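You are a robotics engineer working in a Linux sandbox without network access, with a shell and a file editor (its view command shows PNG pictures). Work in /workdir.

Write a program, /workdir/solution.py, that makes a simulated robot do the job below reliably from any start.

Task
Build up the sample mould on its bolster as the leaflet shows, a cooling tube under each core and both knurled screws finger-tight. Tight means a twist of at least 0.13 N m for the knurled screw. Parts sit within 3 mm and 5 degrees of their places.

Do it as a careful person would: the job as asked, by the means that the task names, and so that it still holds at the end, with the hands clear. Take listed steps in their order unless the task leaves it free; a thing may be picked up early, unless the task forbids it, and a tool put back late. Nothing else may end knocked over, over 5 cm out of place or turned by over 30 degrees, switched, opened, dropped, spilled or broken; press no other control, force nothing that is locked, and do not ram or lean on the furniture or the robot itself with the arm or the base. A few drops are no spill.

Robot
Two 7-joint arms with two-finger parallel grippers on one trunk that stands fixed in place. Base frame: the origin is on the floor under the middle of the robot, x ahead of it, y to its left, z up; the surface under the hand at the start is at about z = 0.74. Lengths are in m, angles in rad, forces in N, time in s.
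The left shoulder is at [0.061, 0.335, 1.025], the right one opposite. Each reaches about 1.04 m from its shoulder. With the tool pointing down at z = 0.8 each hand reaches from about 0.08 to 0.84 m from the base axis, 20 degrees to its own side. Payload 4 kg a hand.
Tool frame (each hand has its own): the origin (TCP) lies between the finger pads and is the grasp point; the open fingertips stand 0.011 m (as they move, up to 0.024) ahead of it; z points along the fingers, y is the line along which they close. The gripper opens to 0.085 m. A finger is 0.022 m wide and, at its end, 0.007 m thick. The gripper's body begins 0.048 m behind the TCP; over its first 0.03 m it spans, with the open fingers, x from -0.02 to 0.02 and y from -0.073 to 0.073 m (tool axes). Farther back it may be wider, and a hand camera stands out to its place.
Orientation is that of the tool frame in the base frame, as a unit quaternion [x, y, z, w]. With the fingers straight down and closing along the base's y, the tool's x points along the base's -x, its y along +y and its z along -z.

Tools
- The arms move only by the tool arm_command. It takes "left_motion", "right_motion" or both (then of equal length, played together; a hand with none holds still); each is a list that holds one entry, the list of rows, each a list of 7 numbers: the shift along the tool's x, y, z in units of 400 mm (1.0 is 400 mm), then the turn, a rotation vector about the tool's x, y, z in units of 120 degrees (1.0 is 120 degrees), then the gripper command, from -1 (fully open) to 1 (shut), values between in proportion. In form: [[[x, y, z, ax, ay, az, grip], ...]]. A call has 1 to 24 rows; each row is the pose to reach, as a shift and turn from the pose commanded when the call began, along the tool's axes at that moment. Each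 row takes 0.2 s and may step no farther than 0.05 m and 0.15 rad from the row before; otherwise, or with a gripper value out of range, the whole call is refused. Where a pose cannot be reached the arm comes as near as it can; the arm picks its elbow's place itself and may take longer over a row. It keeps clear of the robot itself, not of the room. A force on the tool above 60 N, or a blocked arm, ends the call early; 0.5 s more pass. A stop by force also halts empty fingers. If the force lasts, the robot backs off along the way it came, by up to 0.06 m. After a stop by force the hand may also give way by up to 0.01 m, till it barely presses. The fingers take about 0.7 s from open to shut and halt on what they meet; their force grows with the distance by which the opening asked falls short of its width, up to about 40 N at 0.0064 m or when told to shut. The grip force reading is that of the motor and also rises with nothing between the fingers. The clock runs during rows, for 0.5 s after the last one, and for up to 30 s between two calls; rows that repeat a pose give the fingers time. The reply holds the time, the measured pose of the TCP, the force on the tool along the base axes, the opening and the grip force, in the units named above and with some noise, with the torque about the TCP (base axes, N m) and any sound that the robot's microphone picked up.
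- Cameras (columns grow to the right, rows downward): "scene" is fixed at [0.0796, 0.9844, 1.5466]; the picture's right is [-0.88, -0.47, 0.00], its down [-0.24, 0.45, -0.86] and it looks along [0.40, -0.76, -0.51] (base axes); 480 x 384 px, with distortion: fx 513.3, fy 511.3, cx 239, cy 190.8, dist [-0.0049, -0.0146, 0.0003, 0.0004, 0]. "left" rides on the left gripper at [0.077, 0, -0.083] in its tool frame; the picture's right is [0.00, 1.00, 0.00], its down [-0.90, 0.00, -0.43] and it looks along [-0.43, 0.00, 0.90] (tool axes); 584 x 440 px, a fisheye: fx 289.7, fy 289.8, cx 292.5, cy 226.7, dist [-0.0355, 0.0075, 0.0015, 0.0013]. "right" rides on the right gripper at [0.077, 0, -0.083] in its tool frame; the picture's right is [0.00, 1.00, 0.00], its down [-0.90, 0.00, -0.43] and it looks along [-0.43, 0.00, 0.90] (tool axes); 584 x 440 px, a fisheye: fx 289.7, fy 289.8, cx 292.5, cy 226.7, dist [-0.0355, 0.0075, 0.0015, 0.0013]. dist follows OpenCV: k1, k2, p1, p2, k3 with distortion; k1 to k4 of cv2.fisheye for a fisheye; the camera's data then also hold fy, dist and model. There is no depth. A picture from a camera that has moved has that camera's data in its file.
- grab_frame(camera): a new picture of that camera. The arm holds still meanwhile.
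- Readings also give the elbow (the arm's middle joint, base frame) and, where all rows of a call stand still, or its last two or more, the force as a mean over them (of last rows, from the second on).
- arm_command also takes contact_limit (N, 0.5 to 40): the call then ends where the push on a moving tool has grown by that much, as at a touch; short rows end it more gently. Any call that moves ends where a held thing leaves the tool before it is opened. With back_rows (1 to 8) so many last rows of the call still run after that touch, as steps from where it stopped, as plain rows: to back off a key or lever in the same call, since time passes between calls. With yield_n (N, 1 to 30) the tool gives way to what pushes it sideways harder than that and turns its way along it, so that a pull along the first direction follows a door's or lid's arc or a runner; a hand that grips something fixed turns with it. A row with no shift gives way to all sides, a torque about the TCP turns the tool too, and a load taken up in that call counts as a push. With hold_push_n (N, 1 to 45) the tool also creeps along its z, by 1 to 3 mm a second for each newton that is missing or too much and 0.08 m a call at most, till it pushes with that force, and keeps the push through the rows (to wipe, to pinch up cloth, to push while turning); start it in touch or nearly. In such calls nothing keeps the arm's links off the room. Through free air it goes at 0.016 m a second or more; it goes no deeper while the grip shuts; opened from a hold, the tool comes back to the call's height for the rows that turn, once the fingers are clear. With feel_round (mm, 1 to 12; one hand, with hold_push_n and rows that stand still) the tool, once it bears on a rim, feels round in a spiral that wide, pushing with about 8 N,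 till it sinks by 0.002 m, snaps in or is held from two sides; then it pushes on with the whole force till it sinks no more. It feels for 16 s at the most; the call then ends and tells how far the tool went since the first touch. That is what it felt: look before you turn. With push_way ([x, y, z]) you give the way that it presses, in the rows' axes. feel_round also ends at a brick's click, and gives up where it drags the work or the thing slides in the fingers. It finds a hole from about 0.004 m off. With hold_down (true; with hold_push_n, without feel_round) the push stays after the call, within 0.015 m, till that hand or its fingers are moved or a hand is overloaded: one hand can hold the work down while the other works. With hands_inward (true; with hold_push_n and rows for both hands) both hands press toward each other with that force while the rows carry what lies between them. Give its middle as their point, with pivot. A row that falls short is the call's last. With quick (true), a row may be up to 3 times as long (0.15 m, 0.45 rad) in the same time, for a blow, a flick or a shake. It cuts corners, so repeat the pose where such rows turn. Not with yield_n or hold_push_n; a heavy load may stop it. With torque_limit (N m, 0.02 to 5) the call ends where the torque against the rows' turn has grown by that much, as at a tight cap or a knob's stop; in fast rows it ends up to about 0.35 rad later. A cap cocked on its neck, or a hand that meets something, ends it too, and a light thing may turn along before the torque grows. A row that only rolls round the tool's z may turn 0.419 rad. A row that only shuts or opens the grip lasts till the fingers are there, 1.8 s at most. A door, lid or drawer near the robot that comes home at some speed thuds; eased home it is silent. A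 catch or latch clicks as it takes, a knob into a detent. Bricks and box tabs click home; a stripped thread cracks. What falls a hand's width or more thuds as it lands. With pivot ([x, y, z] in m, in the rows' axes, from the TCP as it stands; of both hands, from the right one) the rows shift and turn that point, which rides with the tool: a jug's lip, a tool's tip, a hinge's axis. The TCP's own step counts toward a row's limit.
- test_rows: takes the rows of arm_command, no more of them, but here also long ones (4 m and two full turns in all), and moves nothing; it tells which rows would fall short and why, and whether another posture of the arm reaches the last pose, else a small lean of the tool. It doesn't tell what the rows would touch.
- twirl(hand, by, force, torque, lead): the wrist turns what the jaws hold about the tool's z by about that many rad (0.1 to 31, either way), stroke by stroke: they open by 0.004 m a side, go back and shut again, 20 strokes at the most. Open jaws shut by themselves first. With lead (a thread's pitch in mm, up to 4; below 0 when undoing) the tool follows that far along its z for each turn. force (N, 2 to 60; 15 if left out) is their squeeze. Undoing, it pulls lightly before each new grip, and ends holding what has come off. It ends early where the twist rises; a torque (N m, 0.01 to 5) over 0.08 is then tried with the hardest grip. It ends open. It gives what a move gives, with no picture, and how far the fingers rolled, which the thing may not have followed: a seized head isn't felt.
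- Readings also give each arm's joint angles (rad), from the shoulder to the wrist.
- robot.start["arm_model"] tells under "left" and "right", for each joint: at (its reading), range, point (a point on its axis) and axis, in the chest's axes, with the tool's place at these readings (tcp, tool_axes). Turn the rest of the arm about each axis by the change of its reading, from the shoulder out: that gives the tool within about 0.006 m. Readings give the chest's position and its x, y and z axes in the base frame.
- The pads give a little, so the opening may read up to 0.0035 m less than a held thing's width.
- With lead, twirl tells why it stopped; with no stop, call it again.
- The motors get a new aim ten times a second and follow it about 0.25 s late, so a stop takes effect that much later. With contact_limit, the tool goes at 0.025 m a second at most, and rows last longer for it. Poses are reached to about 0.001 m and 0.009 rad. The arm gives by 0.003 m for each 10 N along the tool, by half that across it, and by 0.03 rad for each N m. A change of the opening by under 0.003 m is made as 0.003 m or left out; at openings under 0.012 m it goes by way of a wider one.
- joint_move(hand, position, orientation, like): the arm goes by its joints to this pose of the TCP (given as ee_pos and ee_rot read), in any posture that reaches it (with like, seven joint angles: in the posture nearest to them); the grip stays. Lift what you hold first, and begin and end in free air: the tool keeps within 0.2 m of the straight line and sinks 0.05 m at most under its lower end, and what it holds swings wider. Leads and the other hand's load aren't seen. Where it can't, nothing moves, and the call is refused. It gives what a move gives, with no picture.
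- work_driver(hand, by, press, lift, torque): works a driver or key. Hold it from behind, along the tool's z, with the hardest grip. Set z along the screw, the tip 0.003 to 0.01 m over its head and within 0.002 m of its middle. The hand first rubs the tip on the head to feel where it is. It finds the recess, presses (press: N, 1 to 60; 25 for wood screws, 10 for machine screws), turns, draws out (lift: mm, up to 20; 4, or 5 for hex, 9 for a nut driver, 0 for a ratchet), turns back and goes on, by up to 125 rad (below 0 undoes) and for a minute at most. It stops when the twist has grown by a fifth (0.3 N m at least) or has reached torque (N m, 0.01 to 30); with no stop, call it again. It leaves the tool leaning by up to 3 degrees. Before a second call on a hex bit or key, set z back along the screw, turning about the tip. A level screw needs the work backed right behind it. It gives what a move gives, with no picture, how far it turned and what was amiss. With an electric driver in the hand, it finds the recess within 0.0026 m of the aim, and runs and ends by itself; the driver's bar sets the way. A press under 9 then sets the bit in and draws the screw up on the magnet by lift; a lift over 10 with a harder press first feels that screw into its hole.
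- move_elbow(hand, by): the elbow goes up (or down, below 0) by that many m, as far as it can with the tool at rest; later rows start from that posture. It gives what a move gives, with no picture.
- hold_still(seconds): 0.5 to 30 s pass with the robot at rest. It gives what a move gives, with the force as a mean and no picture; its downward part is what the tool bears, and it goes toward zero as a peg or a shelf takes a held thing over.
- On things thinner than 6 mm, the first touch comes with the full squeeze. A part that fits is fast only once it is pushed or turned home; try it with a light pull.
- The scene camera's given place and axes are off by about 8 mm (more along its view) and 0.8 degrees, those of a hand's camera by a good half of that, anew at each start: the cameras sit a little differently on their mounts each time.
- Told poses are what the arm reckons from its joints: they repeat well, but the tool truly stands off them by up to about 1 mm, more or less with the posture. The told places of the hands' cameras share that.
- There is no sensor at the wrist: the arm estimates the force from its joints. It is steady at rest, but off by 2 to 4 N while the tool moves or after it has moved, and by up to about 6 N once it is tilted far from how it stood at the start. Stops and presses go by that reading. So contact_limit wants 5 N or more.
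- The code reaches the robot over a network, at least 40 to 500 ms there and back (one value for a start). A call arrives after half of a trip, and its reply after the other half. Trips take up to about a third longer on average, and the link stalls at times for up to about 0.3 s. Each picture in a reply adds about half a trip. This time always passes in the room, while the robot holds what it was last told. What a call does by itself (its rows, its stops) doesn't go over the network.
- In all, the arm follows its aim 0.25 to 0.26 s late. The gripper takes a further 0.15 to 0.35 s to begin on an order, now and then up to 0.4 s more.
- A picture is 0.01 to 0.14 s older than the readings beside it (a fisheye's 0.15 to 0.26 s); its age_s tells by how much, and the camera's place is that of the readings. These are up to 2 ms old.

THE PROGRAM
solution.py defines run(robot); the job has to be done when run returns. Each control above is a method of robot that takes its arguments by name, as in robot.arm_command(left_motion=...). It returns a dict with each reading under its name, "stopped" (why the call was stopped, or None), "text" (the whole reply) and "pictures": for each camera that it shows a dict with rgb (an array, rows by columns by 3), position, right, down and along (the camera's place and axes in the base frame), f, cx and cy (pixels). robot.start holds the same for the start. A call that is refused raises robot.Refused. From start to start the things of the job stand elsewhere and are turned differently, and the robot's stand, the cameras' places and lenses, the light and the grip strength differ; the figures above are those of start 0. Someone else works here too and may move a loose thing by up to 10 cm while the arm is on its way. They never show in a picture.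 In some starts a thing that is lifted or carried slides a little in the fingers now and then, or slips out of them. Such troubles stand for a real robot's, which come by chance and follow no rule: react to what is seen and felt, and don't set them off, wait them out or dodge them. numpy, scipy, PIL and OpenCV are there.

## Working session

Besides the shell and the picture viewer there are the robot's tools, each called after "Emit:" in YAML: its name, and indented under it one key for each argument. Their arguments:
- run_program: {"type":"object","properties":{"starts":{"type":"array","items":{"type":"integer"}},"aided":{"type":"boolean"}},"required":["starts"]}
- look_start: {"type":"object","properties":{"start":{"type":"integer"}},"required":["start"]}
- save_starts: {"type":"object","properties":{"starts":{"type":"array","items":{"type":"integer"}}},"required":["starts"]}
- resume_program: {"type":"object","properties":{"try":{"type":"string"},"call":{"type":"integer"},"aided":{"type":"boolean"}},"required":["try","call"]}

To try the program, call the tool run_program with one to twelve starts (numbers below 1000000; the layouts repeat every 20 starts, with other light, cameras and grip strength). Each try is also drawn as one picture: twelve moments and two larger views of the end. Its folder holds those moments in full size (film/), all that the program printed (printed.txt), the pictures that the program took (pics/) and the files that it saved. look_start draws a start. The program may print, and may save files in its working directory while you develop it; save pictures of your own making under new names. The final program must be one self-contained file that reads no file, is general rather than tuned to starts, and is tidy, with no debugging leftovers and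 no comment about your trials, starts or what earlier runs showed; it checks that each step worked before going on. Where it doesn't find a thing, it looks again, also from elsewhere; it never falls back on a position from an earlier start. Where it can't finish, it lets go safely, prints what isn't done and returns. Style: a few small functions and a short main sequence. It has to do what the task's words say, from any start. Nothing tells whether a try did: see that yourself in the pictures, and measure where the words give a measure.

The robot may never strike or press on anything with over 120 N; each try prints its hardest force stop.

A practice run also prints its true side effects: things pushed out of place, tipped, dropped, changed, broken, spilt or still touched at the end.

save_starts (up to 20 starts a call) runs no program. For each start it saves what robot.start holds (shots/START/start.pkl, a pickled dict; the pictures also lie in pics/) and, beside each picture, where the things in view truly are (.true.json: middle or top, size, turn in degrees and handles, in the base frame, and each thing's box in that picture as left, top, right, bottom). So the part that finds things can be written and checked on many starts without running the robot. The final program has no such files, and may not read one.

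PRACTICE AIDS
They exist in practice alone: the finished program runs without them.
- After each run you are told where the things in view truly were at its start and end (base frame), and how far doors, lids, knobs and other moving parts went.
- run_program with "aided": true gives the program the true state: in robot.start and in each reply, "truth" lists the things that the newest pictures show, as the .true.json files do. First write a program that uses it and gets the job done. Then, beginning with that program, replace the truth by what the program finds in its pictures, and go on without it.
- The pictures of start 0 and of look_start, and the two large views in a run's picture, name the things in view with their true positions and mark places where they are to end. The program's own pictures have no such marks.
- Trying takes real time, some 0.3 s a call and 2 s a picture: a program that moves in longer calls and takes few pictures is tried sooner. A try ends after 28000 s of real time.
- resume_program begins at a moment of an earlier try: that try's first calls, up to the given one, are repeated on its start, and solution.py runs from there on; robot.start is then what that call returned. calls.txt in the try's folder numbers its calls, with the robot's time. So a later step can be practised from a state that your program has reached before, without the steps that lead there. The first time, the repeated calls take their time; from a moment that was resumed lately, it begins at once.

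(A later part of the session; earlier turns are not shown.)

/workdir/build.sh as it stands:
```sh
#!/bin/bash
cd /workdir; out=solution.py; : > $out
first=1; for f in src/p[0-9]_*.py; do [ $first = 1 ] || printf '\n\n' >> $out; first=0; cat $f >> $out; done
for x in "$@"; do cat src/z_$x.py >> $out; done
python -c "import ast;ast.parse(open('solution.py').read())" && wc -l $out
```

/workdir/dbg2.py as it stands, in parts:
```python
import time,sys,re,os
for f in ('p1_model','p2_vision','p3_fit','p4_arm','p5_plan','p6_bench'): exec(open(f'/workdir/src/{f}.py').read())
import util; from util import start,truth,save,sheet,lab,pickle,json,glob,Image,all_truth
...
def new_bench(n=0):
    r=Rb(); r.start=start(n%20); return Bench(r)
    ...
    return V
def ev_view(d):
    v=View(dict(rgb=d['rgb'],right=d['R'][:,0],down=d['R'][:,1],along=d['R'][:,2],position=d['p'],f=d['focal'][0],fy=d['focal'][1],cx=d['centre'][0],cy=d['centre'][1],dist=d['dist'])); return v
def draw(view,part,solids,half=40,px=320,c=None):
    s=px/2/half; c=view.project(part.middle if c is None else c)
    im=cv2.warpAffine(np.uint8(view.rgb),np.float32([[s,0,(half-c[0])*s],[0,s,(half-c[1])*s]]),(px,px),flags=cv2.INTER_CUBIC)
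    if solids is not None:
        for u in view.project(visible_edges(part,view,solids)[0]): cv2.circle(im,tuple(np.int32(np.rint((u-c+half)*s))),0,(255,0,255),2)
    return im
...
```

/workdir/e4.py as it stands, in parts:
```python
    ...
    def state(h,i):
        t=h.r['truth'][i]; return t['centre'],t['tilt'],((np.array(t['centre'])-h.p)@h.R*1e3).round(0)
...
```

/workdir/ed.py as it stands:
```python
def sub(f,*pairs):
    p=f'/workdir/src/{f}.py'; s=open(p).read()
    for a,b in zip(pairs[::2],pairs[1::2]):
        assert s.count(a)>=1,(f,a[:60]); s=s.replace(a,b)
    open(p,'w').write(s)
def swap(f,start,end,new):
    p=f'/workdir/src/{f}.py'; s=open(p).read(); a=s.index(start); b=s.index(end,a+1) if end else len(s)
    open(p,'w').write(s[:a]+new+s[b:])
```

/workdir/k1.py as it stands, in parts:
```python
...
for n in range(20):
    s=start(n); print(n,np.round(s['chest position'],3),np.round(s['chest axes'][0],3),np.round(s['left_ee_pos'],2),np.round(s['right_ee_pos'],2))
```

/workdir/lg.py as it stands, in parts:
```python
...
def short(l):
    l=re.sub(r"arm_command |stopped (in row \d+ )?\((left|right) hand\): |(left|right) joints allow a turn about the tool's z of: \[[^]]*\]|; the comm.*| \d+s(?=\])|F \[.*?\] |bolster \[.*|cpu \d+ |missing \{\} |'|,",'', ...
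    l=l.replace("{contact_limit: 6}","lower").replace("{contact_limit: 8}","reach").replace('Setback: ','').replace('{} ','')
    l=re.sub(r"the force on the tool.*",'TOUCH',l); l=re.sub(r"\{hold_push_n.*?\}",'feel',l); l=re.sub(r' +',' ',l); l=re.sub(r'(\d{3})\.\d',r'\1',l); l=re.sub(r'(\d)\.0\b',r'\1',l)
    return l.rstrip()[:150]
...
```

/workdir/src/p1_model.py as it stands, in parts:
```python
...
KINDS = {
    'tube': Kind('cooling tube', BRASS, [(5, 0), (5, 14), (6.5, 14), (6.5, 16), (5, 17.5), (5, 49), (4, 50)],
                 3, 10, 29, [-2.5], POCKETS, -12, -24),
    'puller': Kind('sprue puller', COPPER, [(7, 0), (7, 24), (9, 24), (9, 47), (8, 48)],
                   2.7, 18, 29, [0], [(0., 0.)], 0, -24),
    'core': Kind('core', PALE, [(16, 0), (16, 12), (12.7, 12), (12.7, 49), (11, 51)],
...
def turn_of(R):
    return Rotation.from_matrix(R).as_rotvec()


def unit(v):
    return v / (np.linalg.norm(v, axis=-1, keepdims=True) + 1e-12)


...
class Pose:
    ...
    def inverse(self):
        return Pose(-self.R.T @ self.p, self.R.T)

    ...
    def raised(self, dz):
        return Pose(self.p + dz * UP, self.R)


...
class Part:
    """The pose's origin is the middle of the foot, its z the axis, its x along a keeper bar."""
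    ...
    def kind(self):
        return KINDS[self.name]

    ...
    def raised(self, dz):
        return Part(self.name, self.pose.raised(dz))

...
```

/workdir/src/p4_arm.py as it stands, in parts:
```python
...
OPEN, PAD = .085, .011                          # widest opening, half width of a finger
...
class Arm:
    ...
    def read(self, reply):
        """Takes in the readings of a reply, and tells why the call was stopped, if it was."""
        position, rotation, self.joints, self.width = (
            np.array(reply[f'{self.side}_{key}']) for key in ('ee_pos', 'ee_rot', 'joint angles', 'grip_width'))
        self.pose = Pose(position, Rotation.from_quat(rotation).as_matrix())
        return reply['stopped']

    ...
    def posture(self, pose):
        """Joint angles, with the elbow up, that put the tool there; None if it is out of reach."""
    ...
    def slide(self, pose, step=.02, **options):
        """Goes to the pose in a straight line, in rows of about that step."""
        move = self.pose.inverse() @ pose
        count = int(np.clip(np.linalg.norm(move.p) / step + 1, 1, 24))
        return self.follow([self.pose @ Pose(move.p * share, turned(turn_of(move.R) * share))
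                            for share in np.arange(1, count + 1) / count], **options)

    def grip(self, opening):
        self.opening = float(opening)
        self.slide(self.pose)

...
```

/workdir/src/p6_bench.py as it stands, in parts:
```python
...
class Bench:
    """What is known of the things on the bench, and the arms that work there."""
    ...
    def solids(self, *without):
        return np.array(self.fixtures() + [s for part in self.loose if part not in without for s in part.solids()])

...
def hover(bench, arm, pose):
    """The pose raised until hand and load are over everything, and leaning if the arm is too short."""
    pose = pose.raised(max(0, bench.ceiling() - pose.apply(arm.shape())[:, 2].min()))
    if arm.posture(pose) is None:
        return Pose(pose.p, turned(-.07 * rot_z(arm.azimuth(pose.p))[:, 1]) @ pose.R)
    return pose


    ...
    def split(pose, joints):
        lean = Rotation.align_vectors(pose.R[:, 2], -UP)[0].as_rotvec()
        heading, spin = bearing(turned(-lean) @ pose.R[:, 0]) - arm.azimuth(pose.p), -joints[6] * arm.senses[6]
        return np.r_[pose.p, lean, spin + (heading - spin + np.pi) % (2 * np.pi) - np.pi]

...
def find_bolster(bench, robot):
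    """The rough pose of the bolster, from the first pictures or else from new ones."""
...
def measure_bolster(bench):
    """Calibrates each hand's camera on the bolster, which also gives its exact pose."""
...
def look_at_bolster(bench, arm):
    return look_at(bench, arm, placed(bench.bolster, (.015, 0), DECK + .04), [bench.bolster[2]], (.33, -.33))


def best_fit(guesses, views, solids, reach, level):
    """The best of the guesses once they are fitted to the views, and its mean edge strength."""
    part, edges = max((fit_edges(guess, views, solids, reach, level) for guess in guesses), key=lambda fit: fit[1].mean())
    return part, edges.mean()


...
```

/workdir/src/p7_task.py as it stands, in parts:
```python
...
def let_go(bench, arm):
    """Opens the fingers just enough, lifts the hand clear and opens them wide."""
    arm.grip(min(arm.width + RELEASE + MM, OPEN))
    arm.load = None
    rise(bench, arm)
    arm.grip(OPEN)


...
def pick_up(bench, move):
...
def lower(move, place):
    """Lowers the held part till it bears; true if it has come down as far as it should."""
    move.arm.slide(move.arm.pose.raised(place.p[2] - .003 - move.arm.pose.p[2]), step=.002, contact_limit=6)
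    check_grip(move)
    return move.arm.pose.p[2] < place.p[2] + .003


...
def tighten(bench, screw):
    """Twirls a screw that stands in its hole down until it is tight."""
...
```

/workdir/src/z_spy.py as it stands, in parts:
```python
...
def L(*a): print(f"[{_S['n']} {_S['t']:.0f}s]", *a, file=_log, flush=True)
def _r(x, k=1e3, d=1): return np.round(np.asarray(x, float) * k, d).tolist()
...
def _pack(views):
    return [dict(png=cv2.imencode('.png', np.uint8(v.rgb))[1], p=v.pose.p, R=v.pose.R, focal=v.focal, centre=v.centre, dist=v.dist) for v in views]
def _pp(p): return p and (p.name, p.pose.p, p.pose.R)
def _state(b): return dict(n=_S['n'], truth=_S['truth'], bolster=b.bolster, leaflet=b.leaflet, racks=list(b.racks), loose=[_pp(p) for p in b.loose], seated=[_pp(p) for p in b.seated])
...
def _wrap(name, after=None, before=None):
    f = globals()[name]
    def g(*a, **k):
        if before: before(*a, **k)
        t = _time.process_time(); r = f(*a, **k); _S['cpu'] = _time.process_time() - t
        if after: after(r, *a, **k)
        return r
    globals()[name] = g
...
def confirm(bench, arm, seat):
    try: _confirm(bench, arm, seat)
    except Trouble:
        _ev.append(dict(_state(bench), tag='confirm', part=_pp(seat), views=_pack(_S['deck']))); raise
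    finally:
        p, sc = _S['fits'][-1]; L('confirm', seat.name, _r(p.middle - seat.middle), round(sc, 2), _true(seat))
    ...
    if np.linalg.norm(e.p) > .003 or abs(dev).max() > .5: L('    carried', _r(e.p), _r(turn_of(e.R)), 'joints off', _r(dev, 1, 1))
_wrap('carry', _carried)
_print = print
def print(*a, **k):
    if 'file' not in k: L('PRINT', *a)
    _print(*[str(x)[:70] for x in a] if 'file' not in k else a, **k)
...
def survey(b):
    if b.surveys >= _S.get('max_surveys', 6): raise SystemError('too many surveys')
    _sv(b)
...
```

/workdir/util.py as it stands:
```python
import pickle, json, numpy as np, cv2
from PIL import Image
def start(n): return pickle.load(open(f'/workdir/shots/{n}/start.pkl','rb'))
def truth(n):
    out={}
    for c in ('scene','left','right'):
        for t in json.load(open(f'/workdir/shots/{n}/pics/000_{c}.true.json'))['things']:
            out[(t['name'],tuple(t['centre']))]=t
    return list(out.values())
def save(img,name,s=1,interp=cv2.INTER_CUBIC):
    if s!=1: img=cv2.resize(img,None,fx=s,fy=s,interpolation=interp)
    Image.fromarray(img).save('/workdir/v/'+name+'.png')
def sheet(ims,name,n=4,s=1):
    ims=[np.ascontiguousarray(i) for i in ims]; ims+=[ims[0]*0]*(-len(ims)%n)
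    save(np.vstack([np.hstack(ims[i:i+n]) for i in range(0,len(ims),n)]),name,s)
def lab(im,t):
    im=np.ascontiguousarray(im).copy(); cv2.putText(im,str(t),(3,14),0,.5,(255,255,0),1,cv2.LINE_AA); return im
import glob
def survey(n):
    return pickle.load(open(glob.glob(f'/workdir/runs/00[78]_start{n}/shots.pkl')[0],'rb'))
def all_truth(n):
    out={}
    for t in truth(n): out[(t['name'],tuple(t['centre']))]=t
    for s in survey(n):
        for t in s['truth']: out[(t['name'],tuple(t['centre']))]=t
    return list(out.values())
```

```bash
cd /workdir && export OMP_NUM_THREADS=1 OPENBLAS_NUM_THREADS=1 && python - <<'E'
s=open('dbg2.py').read()
s=s.replace("def ev_view(d):\n","def ev_view(d):\n    if 'png' in d: d=dict(d,rgb=cv2.imdecode(d['png'],-1))\n")
s+='''
def P(t): return t and Part(t[0],Pose(t[1],t[2]))
def events(pat,tag=None):
    for run in sorted(glob.glob('/workdir/runs/'+pat)):
        for e in pickle.load(open(run+'/ev.pkl','rb')):
            if tag in (None,e['tag']): e['run']=run.split('/')[-1].replace('_start','/'); yield e
def ev_bench(e):
    B=new_bench(); B.bolster,B.leaflet,B.racks=e['bolster'],e['leaflet'],e['racks']; B.loose=[P(t) for t in e['loose']]; B.seated=[P(t) for t in e['seated']]; return B
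'''
open('dbg2.py','w').write(s)
E
cat > t28.py <<'E'
from dbg2 import *
ims=[]
for e in events('014*','confirm'):
    B=ev_bench(e); V=[ev_view(d) for d in e['views']]; seat=P(e['part']); p,sc=best_fit([seat],V,B.solids(),.007,False)
    for v in V: ims+=[lab(draw(v,p,None,half=45,px=300),e['run']),draw(v,p,B.solids(),half=45,px=300)]
sheet(ims,'a',4)
E
python t28.py; sed -n '/^\[33[0-9] /,/^\[359/p;/^\[52[0-9] /,/^\[545/p' runs/014_start0/log.txt | python -c "
import sys,lg
for l in sys.stdin: print(lg.short(l))"
```

```text
[331] confirm puller [-0.3 0 0.1] 0.79 err [0.4 1.5 0] tilt 0
[337] inspect core shift [0.2 -0.4 0] lean 0 [0.66] err [0.2 1.9 -0.5] tilt 0
[337] PICK core right cost 0.07 at [481 -126 787] tilt 0 head 30 -> [656 -72.5 827] 0 30 w 25.5
[340] r reach [480 -126 787] w 0.0357 |
[345] r lower [656 -72.8 832] w 0.0251 | TOUCH
[346] r feel [653 -74.9 833] w 0.0251 | it sank and bears again or is held from two sides; the com
[346] the right tool went since the first touch: [-0.0027 -0.002 0.001]
[347] r lower [653 -74.7 833] w 0.0251 | TOUCH
[348] r feel [656 -73.3 831] w 0.0251 |
[348] the right tool went since the first touch: [0.0025 0.0015 -0.0013]
[349] r lower [656 -73.4 831] w 0.0251 | TOUCH
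[350] r feel [654 -75.3 832] w 0.0251 | it sank and bears again or is held from two sides; the com
[350] the right tool went since the first touch: [-0.002 -0.0021 0.0005]
[351] r lower [654 -75 831] w 0.0251 | TOUCH
[352] r feel [656 -73.2 830] w 0.0251 |
[352] the right tool went since the first touch: [0.0014 0.0019 -0.0006]
[356] r lower [481 -125 791] w 0.0251 | TOUCH
[359] PRINT the core did not go in
[526] inspect core shift [-1 0 0] lean 0 [0.62] err [-0 1.6 -0.5] tilt 0
[526] PICK core right cost 0.13 at [578 122 788] tilt 12 head 60 -> [651 -165 828] 12 15 w 25.5
[529] r reach [578 122 788] w 0.0357 |
[534] r lower [651 -165 838] w 0.0251 | TOUCH
[535] r feel [652 -165 828] w 0.0251 |
[535] the right tool went since the first touch: [0 -0.0002 -0.0002]
[536] r lower [652 -165 828] w 0.0251 |
[545] confirm core [-1.7 5.1 1.1] 0.44 err [1.5 -1.5 -1.5] tilt 7
```

View /workdir/v/a.png

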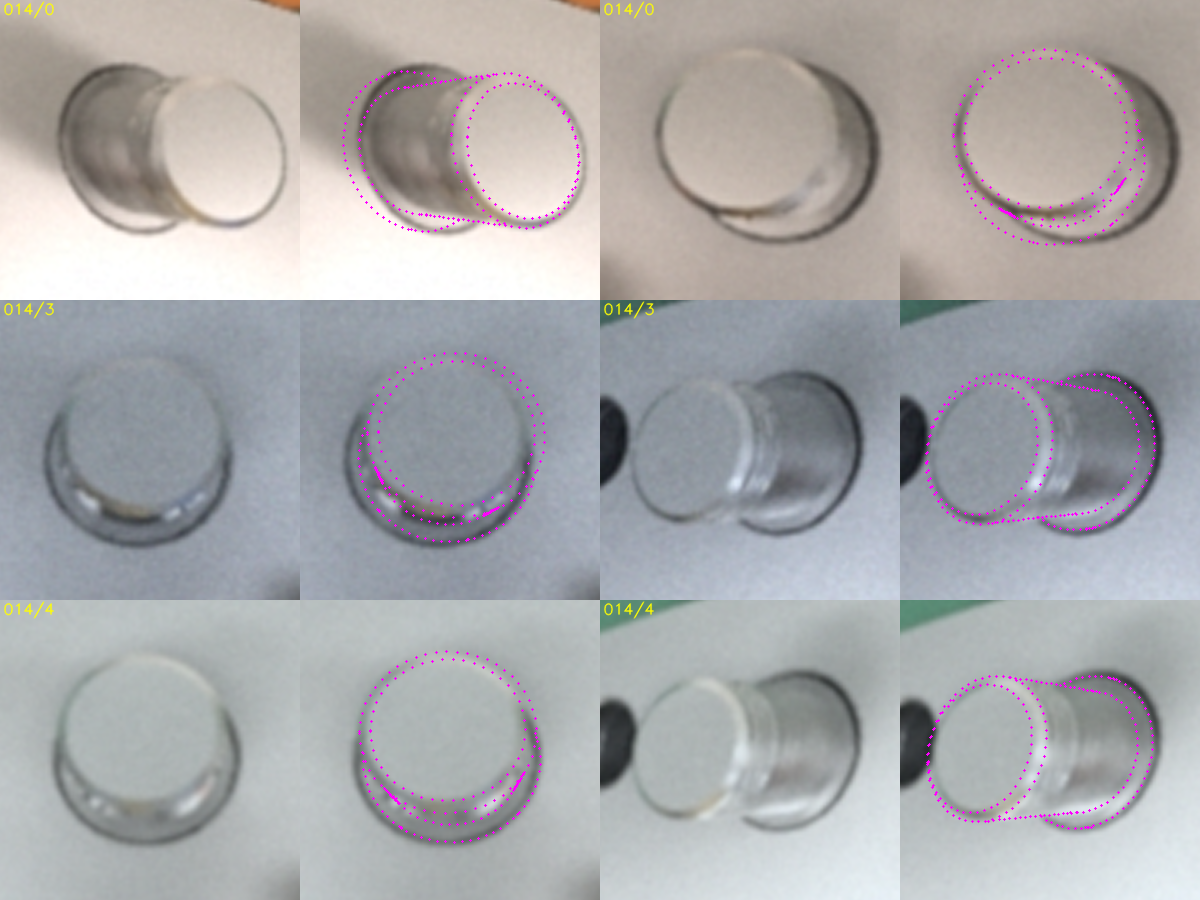

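```bash
cd /workdir && export OMP_NUM_THREADS=1 OPENBLAS_NUM_THREADS=1 && python - <<'E'
from ed import *
sub('p6_bench',"[bench.bolster[2]], (.33, -.33))","[bench.bolster[2]], (.55, 0, -.55))")
sub('p7_task',"return move.arm.pose.p[2] < place.p[2] + .003","return move.arm.pose.p[2] < place.p[2] + .007")
s=open('src/z_spy.py').read()
s=s.replace("_wrap('carry', _carried)\n","""_carry = carry
def carry(bench, arm, goal):
    try: _carry(bench, arm, goal)
    finally:
        e = goal.inverse() @ arm.pose
        if np.linalg.norm(e.p) > .004 or np.linalg.norm(turn_of(e.R)) > .02: L('    carried', _r(e.p), _r(turn_of(e.R)), 'joints', _r(arm.joints, 1, 1), _r(arm.posture(goal), 1, 1))
""")
open('src/z_spy.py','w').write(s)
E
cat > src/z_data.py <<'E'


def _run(robot):
    bench = Bench(robot); bench.bolster = find_bolster(bench, robot); measure_bolster(bench); survey(bench)
    key = int(round(robot.start['left_ee_pos'][0] * 1e4)); rng = np.random.default_rng(key)
    stage = _STAGES.get(key, 0); L('key', key, 'stage', stage)
    seats = [bench.seat(name, xy) for name, kind in KINDS.items() for xy in kind.seats]
    for seat in seats[:stage]:
        while True:
            move = next_move(bench, seat); shift(bench, move)
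            if move.seats: break
        if seat.name == 'screw': tighten(bench, move.goal)
        try: confirm(bench, move.arm, seat)
        except Trouble: bench.seated.append(seat)
        _ev.append(dict(_state(bench), tag='seat', part=_pp(seat), views=_pack(_S['deck'])))
    for seat in seats[stage:stage + 4]:
        while not (move := next_move(bench, seat)).seats: shift(bench, move)
        arm = bench.arms[int(rng.random() < .5)]; before = look_at_bolster(bench, arm); state = _state(bench)
        pick_up(bench, move); back = unit(move.pick.p - move.place.p) * rng.uniform(0, .06) + rng.normal(size=3) * .006; back[2] = 0
        carry(bench, move.arm, hover(bench, move.arm, Pose(move.place.p + back, move.place.R)))
        move.arm.grip(move.width + .012); move.arm.load = None; move.arm.slide(move.arm.pose.raised(.04)); move.arm.grip(OPEN)
        after = look_at_bolster(bench, arm); L('dropped', seat.name, _r(back))
        _ev.append(dict(state, tag='deck', name=seat.name, truth=_S['truth'], truth0=state['truth'], before=_pack(before), views=_pack(after)))
_shift = shift
def shift(bench, move):
    try: _shift(bench, move)
    except Trouble as e:
        L('PRINT', e); let_go(bench, move.arm); survey(bench); move.goal = move.part
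_nm = next_move
def next_move(bench, seat):
    try: return _nm(bench, seat)
    except Trouble as e:
        L('PRINT', e); survey(bench); return _nm(bench, seat)
E
python - <<'E'
import util
st=dict(zip(range(10,20),[0,2,4,5,7,8,9,11,13,15])); 
print({n:int(round(util.start(n)['left_ee_pos'][0]*1e4)) for n in range(20)})
open('/workdir/src/z_data.py','a').write('_STAGES = '+repr({int(round(util.start(n)['left_ee_pos'][0]*1e4)):k for n,k in st.items()})+'\n')
E
./build.sh spy data; cat > t29.py <<'E'
from dbg2 import *
for e in events('014*','deck'):
    print(e['run'],e['n'],[(np.round(np.linalg.norm(a['p']-b['p'])*1e3,1),np.round(np.linalg.norm(turn_of(a['R'].T@b['R']))*1e3,1)) for a,b in zip(e['before'],e['views'])])
E
python t29.py | awk 'NR%3==0' | sed 's/np.float64//g'
```

```text
{0: 4445, 1: 4243, 2: 3747, 3: 4449, 4: 3765, 5: 4690, 6: 4087, 7: 4885, 8: 4904, 9: 5383, 10: 4877, 11: 4401, 12: 4996, 13: 5053, 14: 4997, 15: 4853, 16: 4192, 17: 4921, 18: 4998, 19: 4199}
1370 solution.py
014/0 458 [((0.8), (7.9)), ((1.2), (6.0))]
014/0 728 [((0.5), (8.7)), ((1.1), (5.2))]
014/2 420 [((0.9), (5.4)), ((1.4), (5.0))]
014/3 420 [((0.4), (6.1)), ((0.9), (4.8))]
014/3 690 [((1.1), (9.1)), ((1.3), (7.3))]
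014/4 433 [((0.9), (4.7)), ((1.1), (4.5))]
014/4 703 [((1.5), (5.1)), ((0.9), (3.4))]
014/6 669 [((0.3), (5.3)), ((0.9), (5.8))]
014/6 854 [((0.3), (5.1)), ((0.6), (5.5))]
014/8 427 [((0.7), (4.0)), ((1.0), (4.0))]
014/8 613 [((0.9), (1.4)), ((0.8), (1.5))]
014/9 544 [((0.5), (7.0)), ((0.3), (5.0))]
```

Emit:
run_program:
  starts: [10,11,12,13,14,15,16,17,18,19]
  aided: true

```text
start 10: the program ran to its end; ended at 586 s after 306 calls; force stops 0; side effects: none; picture: runs/015_start10/film.png
truly, at the start (base frame, m): brass cooling tube middle [0.637, 0.239, 0.765], turned -80.0 degrees; mould core middle [0.639, 0.384, 0.766], turned 110.0 degrees; bronze stripper ring middle [0.329, -0.344, 0.746], turned 85.0 degrees; brass cooling tube middle [0.343, 0.141, 0.765], turned 63.0 degrees; mould core middle [0.331, 0.289, 0.766], turned 105.0 degrees; bronze stripper ring middle [0.499, -0.366, 0.746], turned 74.0 degrees; brass cooling tube middle [0.329, 0.031, 0.765], turned -74.0 degrees; mould core middle [0.644, -0.041, 0.766], turned 54.0 degrees; bronze stripper ring middle [0.64, -0.342, 0.746], turned -104.0 degrees; brass cooling tube middle [0.356, 0.107, 0.765], turned 145.0 degrees; mould core middle [0.381, 0.028, 0.766], turned 78.0 degrees; bronze stripper ring middle [0.309, -0.278, 0.746], turned -74.0 degrees; keeper bar middle [0.513, 0.28, 0.746], turned -89.0 degrees; keeper bar middle [0.515, -0.263, 0.746], turned 167.0 degrees; copper sprue puller middle [0.562, -0.198, 0.764], turned -166.0 degrees; thick guide pillar middle [0.708, -0.318, 0.784], turned -67.0 degrees
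truly, at the end (base frame, m): brass cooling tube middle [0.564, 0.02, 0.794], turned -147.0 degrees; bronze stripper ring middle [0.329, -0.344, 0.746], turned 85.0 degrees; brass cooling tube middle [0.546, -0.042, 0.817], turned 68.0 degrees; mould core middle [0.331, 0.289, 0.766], turned 105.0 degrees; bronze stripper ring middle [0.499, -0.366, 0.746], turned 74.0 degrees; brass cooling tube middle [0.488, -0.073, 0.794], turned -93.0 degrees; mould core middle [0.644, -0.041, 0.766], turned 54.0 degrees; bronze stripper ring middle [0.64, -0.342, 0.746], turned -104.0 degrees; brass cooling tube middle [0.381, 0.07, 0.746], turned 18.0 degrees; mould core middle [0.381, 0.028, 0.766], turned 78.0 degrees; bronze stripper ring middle [0.309, -0.278, 0.746], turned -74.0 degrees; keeper bar middle [0.513, 0.28, 0.746], turned -89.0 degrees; keeper bar middle [0.515, -0.263, 0.746], turned 167.0 degrees; copper sprue puller middle [0.562, -0.198, 0.764], turned -166.0 degrees; thick guide pillar middle [0.708, -0.318, 0.784], turned -67.0 degrees; thin guide pillar middle [0.403, -0.115, 0.784], turned -69.0 degrees
calls 306 t 585.9 cpu 47

start 11: the program ran to its end; ended at 643 s after 304 calls; force stops 0; side effects: none; picture: runs/015_start11/film.png
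truly, at the start (base frame, m): brass cooling tube middle [0.573, 0.301, 0.765], turned 7.0 degrees; mould core middle [0.633, 0.149, 0.766], turned 60.0 degrees; bronze stripper ring middle [0.462, -0.02, 0.746], turned -163.0 degrees; brass cooling tube middle [0.508, 0.104, 0.765], turned -90.0 degrees; mould core middle [0.768, -0.028, 0.766], turned 85.0 degrees; bronze stripper ring middle [0.802, -0.329, 0.746], turned -80.0 degrees; brass cooling tube middle [0.636, 0.218, 0.765], turned -130.0 degrees; mould core middle [0.554, 0.155, 0.766], turned 166.0 degrees; bronze stripper ring middle [0.58, -0.541, 0.746], turned 27.0 degrees; brass cooling tube middle [0.448, 0.263, 0.765], turned -49.0 degrees; mould core middle [0.485, 0.378, 0.766], turned 100.0 degrees; bronze stripper ring middle [0.735, -0.373, 0.746], turned -109.0 degrees; keeper bar middle [0.715, 0.4, 0.746], turned 121.0 degrees; keeper bar middle [0.624, -0.306, 0.746], turned -91.0 degrees; copper sprue puller middle [0.497, -0.178, 0.764], turned 149.0 degrees; thick guide pillar middle [0.55, -0.274, 0.784], turned -24.0 degrees
truly, at the end (base frame, m): brass cooling tube middle [0.656, -0.024, 0.793], turned -34.0 degrees; mould core middle [0.637, 0.033, 0.806], turned 16.0 degrees; bronze stripper ring middle [0.462, -0.02, 0.746], turned -163.0 degrees; brass cooling tube middle [0.656, -0.116, 0.793], turned -117.0 degrees; mould core middle [0.768, -0.028, 0.766], turned 85.0 degrees; bronze stripper ring middle [0.802, -0.329, 0.746], turned -80.0 degrees; brass cooling tube middle [0.588, 0.004, 0.817], turned -156.0 degrees; mould core middle [0.554, 0.155, 0.766], turned 166.0 degrees; bronze stripper ring middle [0.58, -0.541, 0.746], turned 27.0 degrees; brass cooling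 tube middle [0.568, -0.067, 0.817], turned -170.0 degrees; mould core middle [0.485, 0.378, 0.766], turned 100.0 degrees; bronze stripper ring middle [0.735, -0.373, 0.746], turned -109.0 degrees; keeper bar middle [0.715, 0.4, 0.746], turned 121.0 degrees; keeper bar middle [0.624, -0.306, 0.746], turned -91.0 degrees; copper sprue puller middle [0.612, -0.081, 0.816], turned 164.0 degrees; thick guide pillar middle [0.55, -0.274, 0.784], turned -24.0 degrees
calls 304 t 642.1 cpu 27

start 12: the program ran to its end; ended at 451 s after 234 calls; force stops 0; side effects: none; picture: runs/015_start12/film.png
truly, at the start (base frame, m): brass cooling tube middle [0.773, 0.064, 0.765], turned -160.0 degrees; mould core middle [0.638, 0.269, 0.766], turned -135.0 degrees; bronze stripper ring middle [0.798, -0.379, 0.746], turned -98.0 degrees; brass cooling tube middle [0.581, 0.267, 0.765], turned 70.0 degrees; mould core middle [0.624, 0.363, 0.766], turned -102.0 degrees; bronze stripper ring middle [0.616, -0.29, 0.746], turned -67.0 degrees; brass cooling tube middle [0.487, 0.102, 0.765], turned -139.0 degrees; mould core middle [0.55, 0.12, 0.766], turned 102.0 degrees; bronze stripper ring middle [0.485, -0.076, 0.746], turned -16.0 degrees; brass cooling tube middle [0.859, 0.202, 0.765], turned 74.0 degrees; mould core middle [0.464, 0.254, 0.766], turned -130.0 degrees; bronze stripper ring middle [0.724, -0.296, 0.746], turned -45.0 degrees; keeper bar middle [0.703, 0.286, 0.746], turned -87.0 degrees; keeper bar middle [0.706, -0.159, 0.746], turned 20.0 degrees; copper sprue puller middle [0.514, 0.035, 0.764], turned -8.0 degrees; thick guide pillar middle [0.648, -0.429, 0.784], turned 20.0 degrees
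truly, at the end (base frame, m): brass cooling tube middle [0.634, -0.016, 0.793], turned 155.0 degrees; mould core middle [0.638, 0.269, 0.766], turned -135.0 degrees; bronze stripper ring middle [0.798, -0.379, 0.746], turned -98.0 degrees; brass cooling tube middle [0.706, 0.076, 0.793], turned 40.0 degrees; mould core middle [0.624, 0.363, 0.766], turned -102.0 degrees; bronze stripper ring middle [0.616, -0.29, 0.746], turned -67.0 degrees; brass cooling tube middle [0.706, -0.016, 0.793], turned -103.0 degrees; mould core middle [0.55, 0.12, 0.766], turned 102.0 degrees; bronze stripper ring middle [0.485, -0.076, 0.746], turned -16.0 degrees; brass cooling tube middle [0.634, 0.076, 0.793], turned 44.0 degrees; mould core middle [0.464, 0.254, 0.766], turned -130.0 degrees; bronze stripper ring middle [0.724, -0.296, 0.746], turned -45.0 degrees; keeper bar middle [0.703, 0.286, 0.746], turned -87.0 degrees; keeper bar middle [0.706, -0.159, 0.746], turned 20.0 degrees; copper sprue puller middle [0.552, -0.032, 0.767], turned -30.0 degrees; thick guide pillar middle [0.648, -0.429, 0.784], turned 20.0 degrees
g left the tool; the commanded pose is now the measured one

calls 234 t 451.1 cpu 26

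start 13: the program ran to its end; ended at 605 s after 355 calls; force stops 0; side effects: none; picture: runs/015_start13/film.png
truly, at the start (base frame, m): brass cooling tube middle [0.63, 0.101, 0.765], turned 97.0 degrees; mould core middle [0.338, 0.222, 0.766], turned 11.0 degrees; bronze stripper ring middle [0.317, -0.153, 0.746], turned -123.0 degrees; brass cooling tube middle [0.39, 0.169, 0.765], turned -140.0 degrees; mould core middle [0.559, 0.265, 0.766], turned -123.0 degrees; bronze stripper ring middle [0.507, -0.275, 0.746], turned 80.0 degrees; brass cooling tube middle [0.602, 0.058, 0.765], turned 8.0 degrees; mould core middle [0.486, 0.463, 0.766], turned 143.0 degrees; bronze stripper ring middle [0.46, -0.352, 0.746], turned 75.0 degrees; brass cooling tube middle [0.511, 0.312, 0.765], turned -162.0 degrees; mould core middle [0.332, 0.308, 0.766], turned 74.0 degrees; bronze stripper ring middle [0.326, -0.294, 0.746], turned -85.0 degrees; keeper bar middle [0.725, 0.325, 0.746], turned 24.0 degrees; keeper bar middle [0.585, -0.224, 0.746], turned -88.0 degrees; copper sprue puller middle [0.433, -0.011, 0.764], turned -107.0 degrees; thick guide pillar middle [0.333, -0.352, 0.784], turned -38.0 degrees
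truly, at the end (base frame, m): mould core middle [0.339, 0.162, 0.766], turned 15.0 degrees; bronze stripper ring middle [0.317, -0.153, 0.746], turned -123.0 degrees; brass cooling tube middle [0.484, 0.076, 0.793], turned -140.0 degrees; mould core middle [0.56, -0.018, 0.813], turned 173.0 degrees; bronze stripper ring middle [0.507, -0.275, 0.746], turned 80.0 degrees; brass cooling tube middle [0.484, -0.016, 0.793], turned -11.0 degrees; mould core middle [0.554, 0.104, 0.818], turned 107.0 degrees; bronze stripper ring middle [0.46, -0.352, 0.746], turned 75.0 degrees; brass cooling tube middle [0.556, 0.076, 0.793], turned 167.0 degrees; mould core middle [0.467, 0.113, 0.818], turned 80.0 degrees; bronze stripper ring middle [0.326, -0.294, 0.746], turned -85.0 degrees; keeper bar middle [0.725, 0.325, 0.746], turned 24.0 degrees; keeper bar middle [0.585, -0.224, 0.746], turned -88.0 degrees; copper sprue puller middle [0.52, 0.03, 0.792], turned -137.0 degrees; thick guide pillar middle [0.333, -0.352, 0.784], turned -38.0 degrees; thin guide pillar middle [0.646, -0.142, 0.784], turned 65.0 degrees
ingers')
<run_path>.Trouble: the core is not in the fingers

calls 355 t 604.9 cpu 41

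start 14: the program ran to its end; ended at 1030 s after 610 calls; force stops 0; side effects: core on the floor; picture: runs/015_start14/film.png
truly, at the start (base frame, m): brass cooling tube middle [0.39, 0.287, 0.765], turned -27.0 degrees; mould core middle [0.464, 0.392, 0.766], turned 10.0 degrees; bronze stripper ring middle [0.611, -0.198, 0.746], turned 135.0 degrees; brass cooling tube middle [0.393, 0.348, 0.765], turned 149.0 degrees; mould core middle [0.297, 0.18, 0.766], turned -17.0 degrees; bronze stripper ring middle [0.31, -0.492, 0.746], turned 141.0 degrees; brass cooling tube middle [0.283, 0.368, 0.765], turned -111.0 degrees; mould core middle [0.409, 0.21, 0.766], turned 102.0 degrees; bronze stripper ring middle [0.426, -0.401, 0.746], turned -159.0 degrees; brass cooling tube middle [0.454, 0.343, 0.765], turned -121.0 degrees; mould core middle [0.676, 0.354, 0.766], turned 32.0 degrees; bronze stripper ring middle [0.543, -0.319, 0.746], turned -94.0 degrees; keeper bar middle [0.524, 0.268, 0.746], turned 2.0 degrees; keeper bar middle [0.329, -0.048, 0.746], turned -66.0 degrees; copper sprue puller middle [0.53, -0.149, 0.764], turned 157.0 degrees; thick guide pillar middle [0.68, -0.32, 0.784], turned -174.0 degrees
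truly, at the end (base frame, m): mould core middle [0.506, 0.076, 0.806], turned -31.0 degrees; bronze stripper ring middle [0.611, -0.198, 0.746], turned 135.0 degrees; mould core middle [0.304, 0.294, 0.015], turned 135.0 degrees; bronze stripper ring middle [0.31, -0.492, 0.746], turned 141.0 degrees; brass cooling tube middle [0.434, -0.016, 0.793], turned -146.0 degrees; mould core middle [0.448, 0.041, 0.818], turned 178.0 degrees; bronze stripper ring middle [0.426, -0.401, 0.746], turned -159.0 degrees; brass cooling tube middle [0.434, 0.076, 0.793], turned -146.0 degrees; mould core middle [0.506, -0.016, 0.806], turned 2.0 degrees; bronze stripper ring middle [0.543, -0.319, 0.746], turned -94.0 degrees; keeper bar middle [0.507, 0.03, 0.798], turned -90.0 degrees; keeper bar middle [0.349, 0.026, 0.746], turned -80.0 degrees; copper sprue puller middle [0.47, 0.03, 0.792], turned -168.0 degrees; thick guide pillar middle [0.68, -0.32, 0.784], turned -174.0 degrees; thin guide pillar middle [0.452, -0.175, 0.784], turned 75.0 degrees; knurled screw middle [0.281, -0.158, 0.749], turned -139.0 degrees
calls 610 t 1030.1 cpu 71

start 15: the program ran to its end; ended at 812 s after 462 calls; force stops 0; side effects: core on the floor; picture: runs/015_start15/film.png
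truly, at the start (base frame, m): brass cooling tube middle [0.505, 0.136, 0.765], turned -128.0 degrees; mould core middle [0.446, -0.071, 0.766], turned 134.0 degrees; bronze stripper ring middle [0.692, -0.31, 0.746], turned 138.0 degrees; brass cooling tube middle [0.584, 0.312, 0.765], turned -69.0 degrees; mould core middle [0.406, 0.009, 0.766], turned -36.0 degrees; bronze stripper ring middle [0.53, -0.343, 0.746], turned -17.0 degrees; brass cooling tube middle [0.693, 0.348, 0.765], turned -6.0 degrees; mould core middle [0.536, 0.293, 0.766], turned 131.0 degrees; bronze stripper ring middle [0.681, -0.149, 0.746], turned -141.0 degrees; brass cooling tube middle [0.612, 0.168, 0.765], turned 145.0 degrees; mould core middle [0.441, 0.107, 0.766], turned -111.0 degrees; bronze stripper ring middle [0.456, -0.555, 0.746], turned -96.0 degrees; keeper bar middle [0.576, 0.22, 0.746], turned -2.0 degrees; keeper bar middle [0.566, -0.24, 0.746], turned 3.0 degrees; copper sprue puller middle [0.386, -0.324, 0.764], turned 143.0 degrees; thick guide pillar middle [0.627, -0.305, 0.784], turned -30.0 degrees
truly, at the end (base frame, m): mould core middle [0.333, -0.04, 0.026], turned -65.0 degrees; bronze stripper ring middle [0.692, -0.31, 0.746], turned 138.0 degrees; brass cooling tube middle [0.534, -0.066, 0.793], turned -169.0 degrees; mould core middle [0.606, -0.066, 0.806], turned -47.0 degrees; bronze stripper ring middle [0.53, -0.343, 0.746], turned -17.0 degrees; mould core middle [0.606, 0.026, 0.806], turned 104.0 degrees; bronze stripper ring middle [0.681, -0.149, 0.746], turned -141.0 degrees; mould core middle [0.533, 0.026, 0.806], turned -107.0 degrees; bronze stripper ring middle [0.456, -0.555, 0.746], turned -96.0 degrees; keeper bar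 middle [0.563, 0.049, 0.809], turned -74.0 degrees; keeper bar middle [0.606, -0.043, 0.837], turned 88.0 degrees; copper sprue puller middle [0.57, -0.02, 0.792], turned 171.0 degrees; thick guide pillar middle [0.627, -0.305, 0.784], turned -30.0 degrees; thin guide pillar middle [0.38, -0.22, 0.784], turned 162.0 degrees; knurled screw middle [0.61, -0.021, 0.858], turned -87.0 degrees; knurled screw middle [0.648, -0.381, 0.75], turned -159.0 degrees
calls 462 t 811.4 cpu 38

start 16: the program ran to its end; ended at 1040 s after 537 calls; force stops 0; side effects: none; picture: runs/015_start16/film.png
truly, at the start (base frame, m): brass cooling tube middle [0.549, 0.244, 0.765], turned 125.0 degrees; mould core middle [0.576, 0.166, 0.766], turned -16.0 degrees; bronze stripper ring middle [0.585, -0.33, 0.746], turned 104.0 degrees; brass cooling tube middle [0.446, 0.23, 0.746], turned -76.0 degrees; mould core middle [0.477, 0.195, 0.766], turned -52.0 degrees; bronze stripper ring middle [0.28, -0.23, 0.746], turned 26.0 degrees; brass cooling tube middle [0.662, 0.287, 0.765], turned 114.0 degrees; mould core middle [0.281, 0.269, 0.766], turned 79.0 degrees; bronze stripper ring middle [0.482, -0.302, 0.746], turned -85.0 degrees; brass cooling tube middle [0.617, 0.236, 0.765], turned -103.0 degrees; mould core middle [0.288, 0.175, 0.766], turned -11.0 degrees; bronze stripper ring middle [0.468, -0.393, 0.746], turned 164.0 degrees; keeper bar middle [0.329, 0.045, 0.746], turned -82.0 degrees; keeper bar middle [0.493, -0.221, 0.746], turned 3.0 degrees; copper sprue puller middle [0.304, -0.156, 0.764], turned 174.0 degrees; thick guide pillar middle [0.474, -0.465, 0.784], turned 153.0 degrees
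truly, at the end (base frame, m): mould core middle [0.506, 0.026, 0.806], turned -31.0 degrees; bronze stripper ring middle [0.585, -0.33, 0.746], turned 104.0 degrees; mould core middle [0.506, -0.065, 0.806], turned -83.0 degrees; bronze stripper ring middle [0.28, -0.23, 0.746], turned 26.0 degrees; mould core middle [0.434, 0.026, 0.806], turned 94.0 degrees; bronze stripper ring middle [0.482, -0.302, 0.746], turned -85.0 degrees; mould core middle [0.434, -0.065, 0.806], turned -71.0 degrees; bronze stripper ring middle [0.468, -0.393, 0.746], turned 164.0 degrees; keeper bar middle [0.432, -0.013, 0.837], turned 90.0 degrees; keeper bar middle [0.502, -0.038, 0.837], turned 90.0 degrees; copper sprue puller middle [0.47, -0.02, 0.792], turned -171.0 degrees; thick guide pillar middle [0.474, -0.465, 0.784], turned 153.0 degrees; thin guide pillar middle [0.43, -0.32, 0.784], turned 165.0 degrees; knurled screw middle [0.45, -0.069, 0.858], turned -35.0 degrees; knurled screw middle [0.495, -0.022, 0.858], turned -78.0 degrees; pin block middle [0.345, -0.32, 0.749], turned -90.0 degrees
calls 537 t 1040.2 cpu 44

start 17: the program ran to its end; ended at 1350 s after 698 calls; force stops 0; side effects: none; picture: runs/015_start17/film.png
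truly, at the start (base frame, m): brass cooling tube middle [0.56, 0.367, 0.765], turned 102.0 degrees; mould core middle [0.562, 0.464, 0.766], turned -144.0 degrees; bronze stripper ring middle [0.754, -0.265, 0.746], turned 43.0 degrees; brass cooling tube middle [0.784, 0.325, 0.765], turned -37.0 degrees; mould core middle [0.473, 0.107, 0.766], turned -12.0 degrees; bronze stripper ring middle [0.464, -0.007, 0.746], turned -70.0 degrees; brass cooling tube middle [0.53, 0.556, 0.765], turned 176.0 degrees; mould core middle [0.772, 0.372, 0.766], turned -137.0 degrees; bronze stripper ring middle [0.604, -0.303, 0.746], turned 118.0 degrees; brass cooling tube middle [0.616, 0.431, 0.765], turned -79.0 degrees; mould core middle [0.462, 0.52, 0.766], turned -172.0 degrees; bronze stripper ring middle [0.706, -0.397, 0.746], turned -75.0 degrees; keeper bar middle [0.669, 0.305, 0.746], turned -69.0 degrees; keeper bar middle [0.68, -0.126, 0.746], turned 14.0 degrees; copper sprue puller middle [0.419, -0.228, 0.764], turned 10.0 degrees; thick guide pillar middle [0.688, -0.236, 0.784], turned -95.0 degrees
truly, at the end (base frame, m): mould core middle [0.656, 0.126, 0.806], turned -173.0 degrees; bronze stripper ring middle [0.754, -0.265, 0.746], turned 43.0 degrees; mould core middle [0.584, 0.034, 0.806], turned -13.0 degrees; bronze stripper ring middle [0.464, -0.007, 0.746], turned -70.0 degrees; mould core middle [0.656, 0.034, 0.806], turned -179.0 degrees; bronze stripper ring middle [0.604, -0.303, 0.746], turned 118.0 degrees; mould core middle [0.584, 0.126, 0.806], turned 144.0 degrees; bronze stripper ring middle [0.706, -0.397, 0.746], turned -75.0 degrees; keeper bar middle [0.656, 0.08, 0.798], turned -90.0 degrees; keeper bar middle [0.584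, 0.08, 0.798], turned 90.0 degrees; copper sprue puller middle [0.62, 0.08, 0.792], turned 41.0 degrees; thick guide pillar middle [0.688, -0.236, 0.784], turned -95.0 degrees; thin guide pillar middle [0.556, -0.209, 0.784], turned -127.0 degrees; knurled screw middle [0.795, -0.009, 0.755], turned -113.0 degrees; knurled screw middle [0.775, 0.008, 0.75], turned 16.0 degrees; mould leaflet middle [0.9, 0.079, 0.873], turned -91.0 degrees
ached')
<run_path>.Trouble: no knurled screw can be reached

calls 698 t 1349.5 cpu 87

start 18: the program ran to its end; ended at 1658 s after 670 calls; force stops 0; side effects: stripper on the floor; picture: runs/015_start18/film.png
truly, at the start (base frame, m): brass cooling tube middle [0.403, 0.103, 0.765], turned -147.0 degrees; mould core middle [0.574, 0.133, 0.766], turned -121.0 degrees; bronze stripper ring middle [0.384, -0.096, 0.746], turned 25.0 degrees; brass cooling tube middle [0.386, 0.062, 0.765], turned -138.0 degrees; mould core middle [0.511, 0.224, 0.766], turned -56.0 degrees; bronze stripper ring middle [0.475, -0.489, 0.746], turned -38.0 degrees; brass cooling tube middle [0.457, 0.166, 0.765], turned -4.0 degrees; mould core middle [0.51, 0.109, 0.766], turned 1.0 degrees; bronze stripper ring middle [0.6, -0.41, 0.746], turned -22.0 degrees; brass cooling tube middle [0.378, -0.019, 0.765], turned 79.0 degrees; mould core middle [0.336, 0.039, 0.766], turned -30.0 degrees; bronze stripper ring middle [0.344, -0.54, 0.746], turned -87.0 degrees; keeper bar middle [0.494, 0.419, 0.746], turned -14.0 degrees; keeper bar middle [0.572, -0.297, 0.746], turned -17.0 degrees; copper sprue puller middle [0.329, -0.402, 0.764], turned 4.0 degrees; thick guide pillar middle [0.386, -0.193, 0.784],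 turned -52.0 degrees
truly, at the end (base frame, m): mould core middle [0.484, -0.024, 0.806], turned -150.0 degrees; bronze stripper ring middle [0.181, -0.27, 0.006], turned 19.0 degrees; mould core middle [0.556, -0.024, 0.806], turned -72.0 degrees; bronze stripper ring middle [0.549, -0.163, 0.798], turned 35.0 degrees; mould core middle [0.556, -0.116, 0.806], turned -13.0 degrees; bronze stripper ring middle [0.634, -0.043, 0.746], turned -68.0 degrees; mould core middle [0.484, -0.116, 0.806], turned -76.0 degrees; bronze stripper ring middle [0.466, -0.017, 0.824], turned -43.0 degrees; keeper bar middle [0.484, -0.071, 0.798], turned -90.0 degrees; keeper bar middle [0.557, -0.07, 0.798], turned 90.0 degrees; copper sprue puller middle [0.52, -0.07, 0.792], turned 49.0 degrees; thick guide pillar middle [0.386, -0.193, 0.784], turned -52.0 degrees; thin guide pillar middle [0.487, -0.393, 0.784], turned -158.0 degrees; knurled screw middle [0.556, -0.07, 0.8], turned -70.0 degrees; knurled screw middle [0.484, -0.07, 0.8], turned -66.0 degrees; pin block middle [0.395, -0.37, 0.749], turned -90.0 degrees
calls 670 t 1657.9 cpu 65

start 19: the program ran to its end; ended at 1567 s after 735 calls; force stops 0; side effects: none; picture: runs/015_start19/film.png
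truly, at the start (base frame, m): brass cooling tube middle [0.688, 0.345, 0.765], turned 57.0 degrees; mould core middle [0.532, 0.53, 0.766], turned 14.0 degrees; bronze stripper ring middle [0.435, -0.068, 0.746], turned 4.0 degrees; brass cooling tube middle [0.637, 0.467, 0.765], turned 138.0 degrees; mould core middle [0.441, 0.086, 0.766], turned -142.0 degrees; bronze stripper ring middle [0.702, -0.204, 0.746], turned 6.0 degrees; brass cooling tube middle [0.389, 0.203, 0.765], turned 7.0 degrees; mould core middle [0.512, 0.332, 0.766], turned -122.0 degrees; bronze stripper ring middle [0.704, -0.141, 0.746], turned -88.0 degrees; brass cooling tube middle [0.385, 0.371, 0.765], turned -57.0 degrees; mould core middle [0.579, 0.411, 0.766], turned -83.0 degrees; bronze stripper ring middle [0.639, -0.37, 0.746], turned 34.0 degrees; keeper bar middle [0.626, 0.273, 0.746], turned 3.0 degrees; keeper bar middle [0.556, -0.162, 0.746], turned 3.0 degrees; copper sprue puller middle [0.423, -0.12, 0.764], turned 101.0 degrees; thick guide pillar middle [0.384, -0.265, 0.784], turned -12.0 degrees
truly, at the end (base frame, m): 
calls 735 t 1567.1 cpu 64
```

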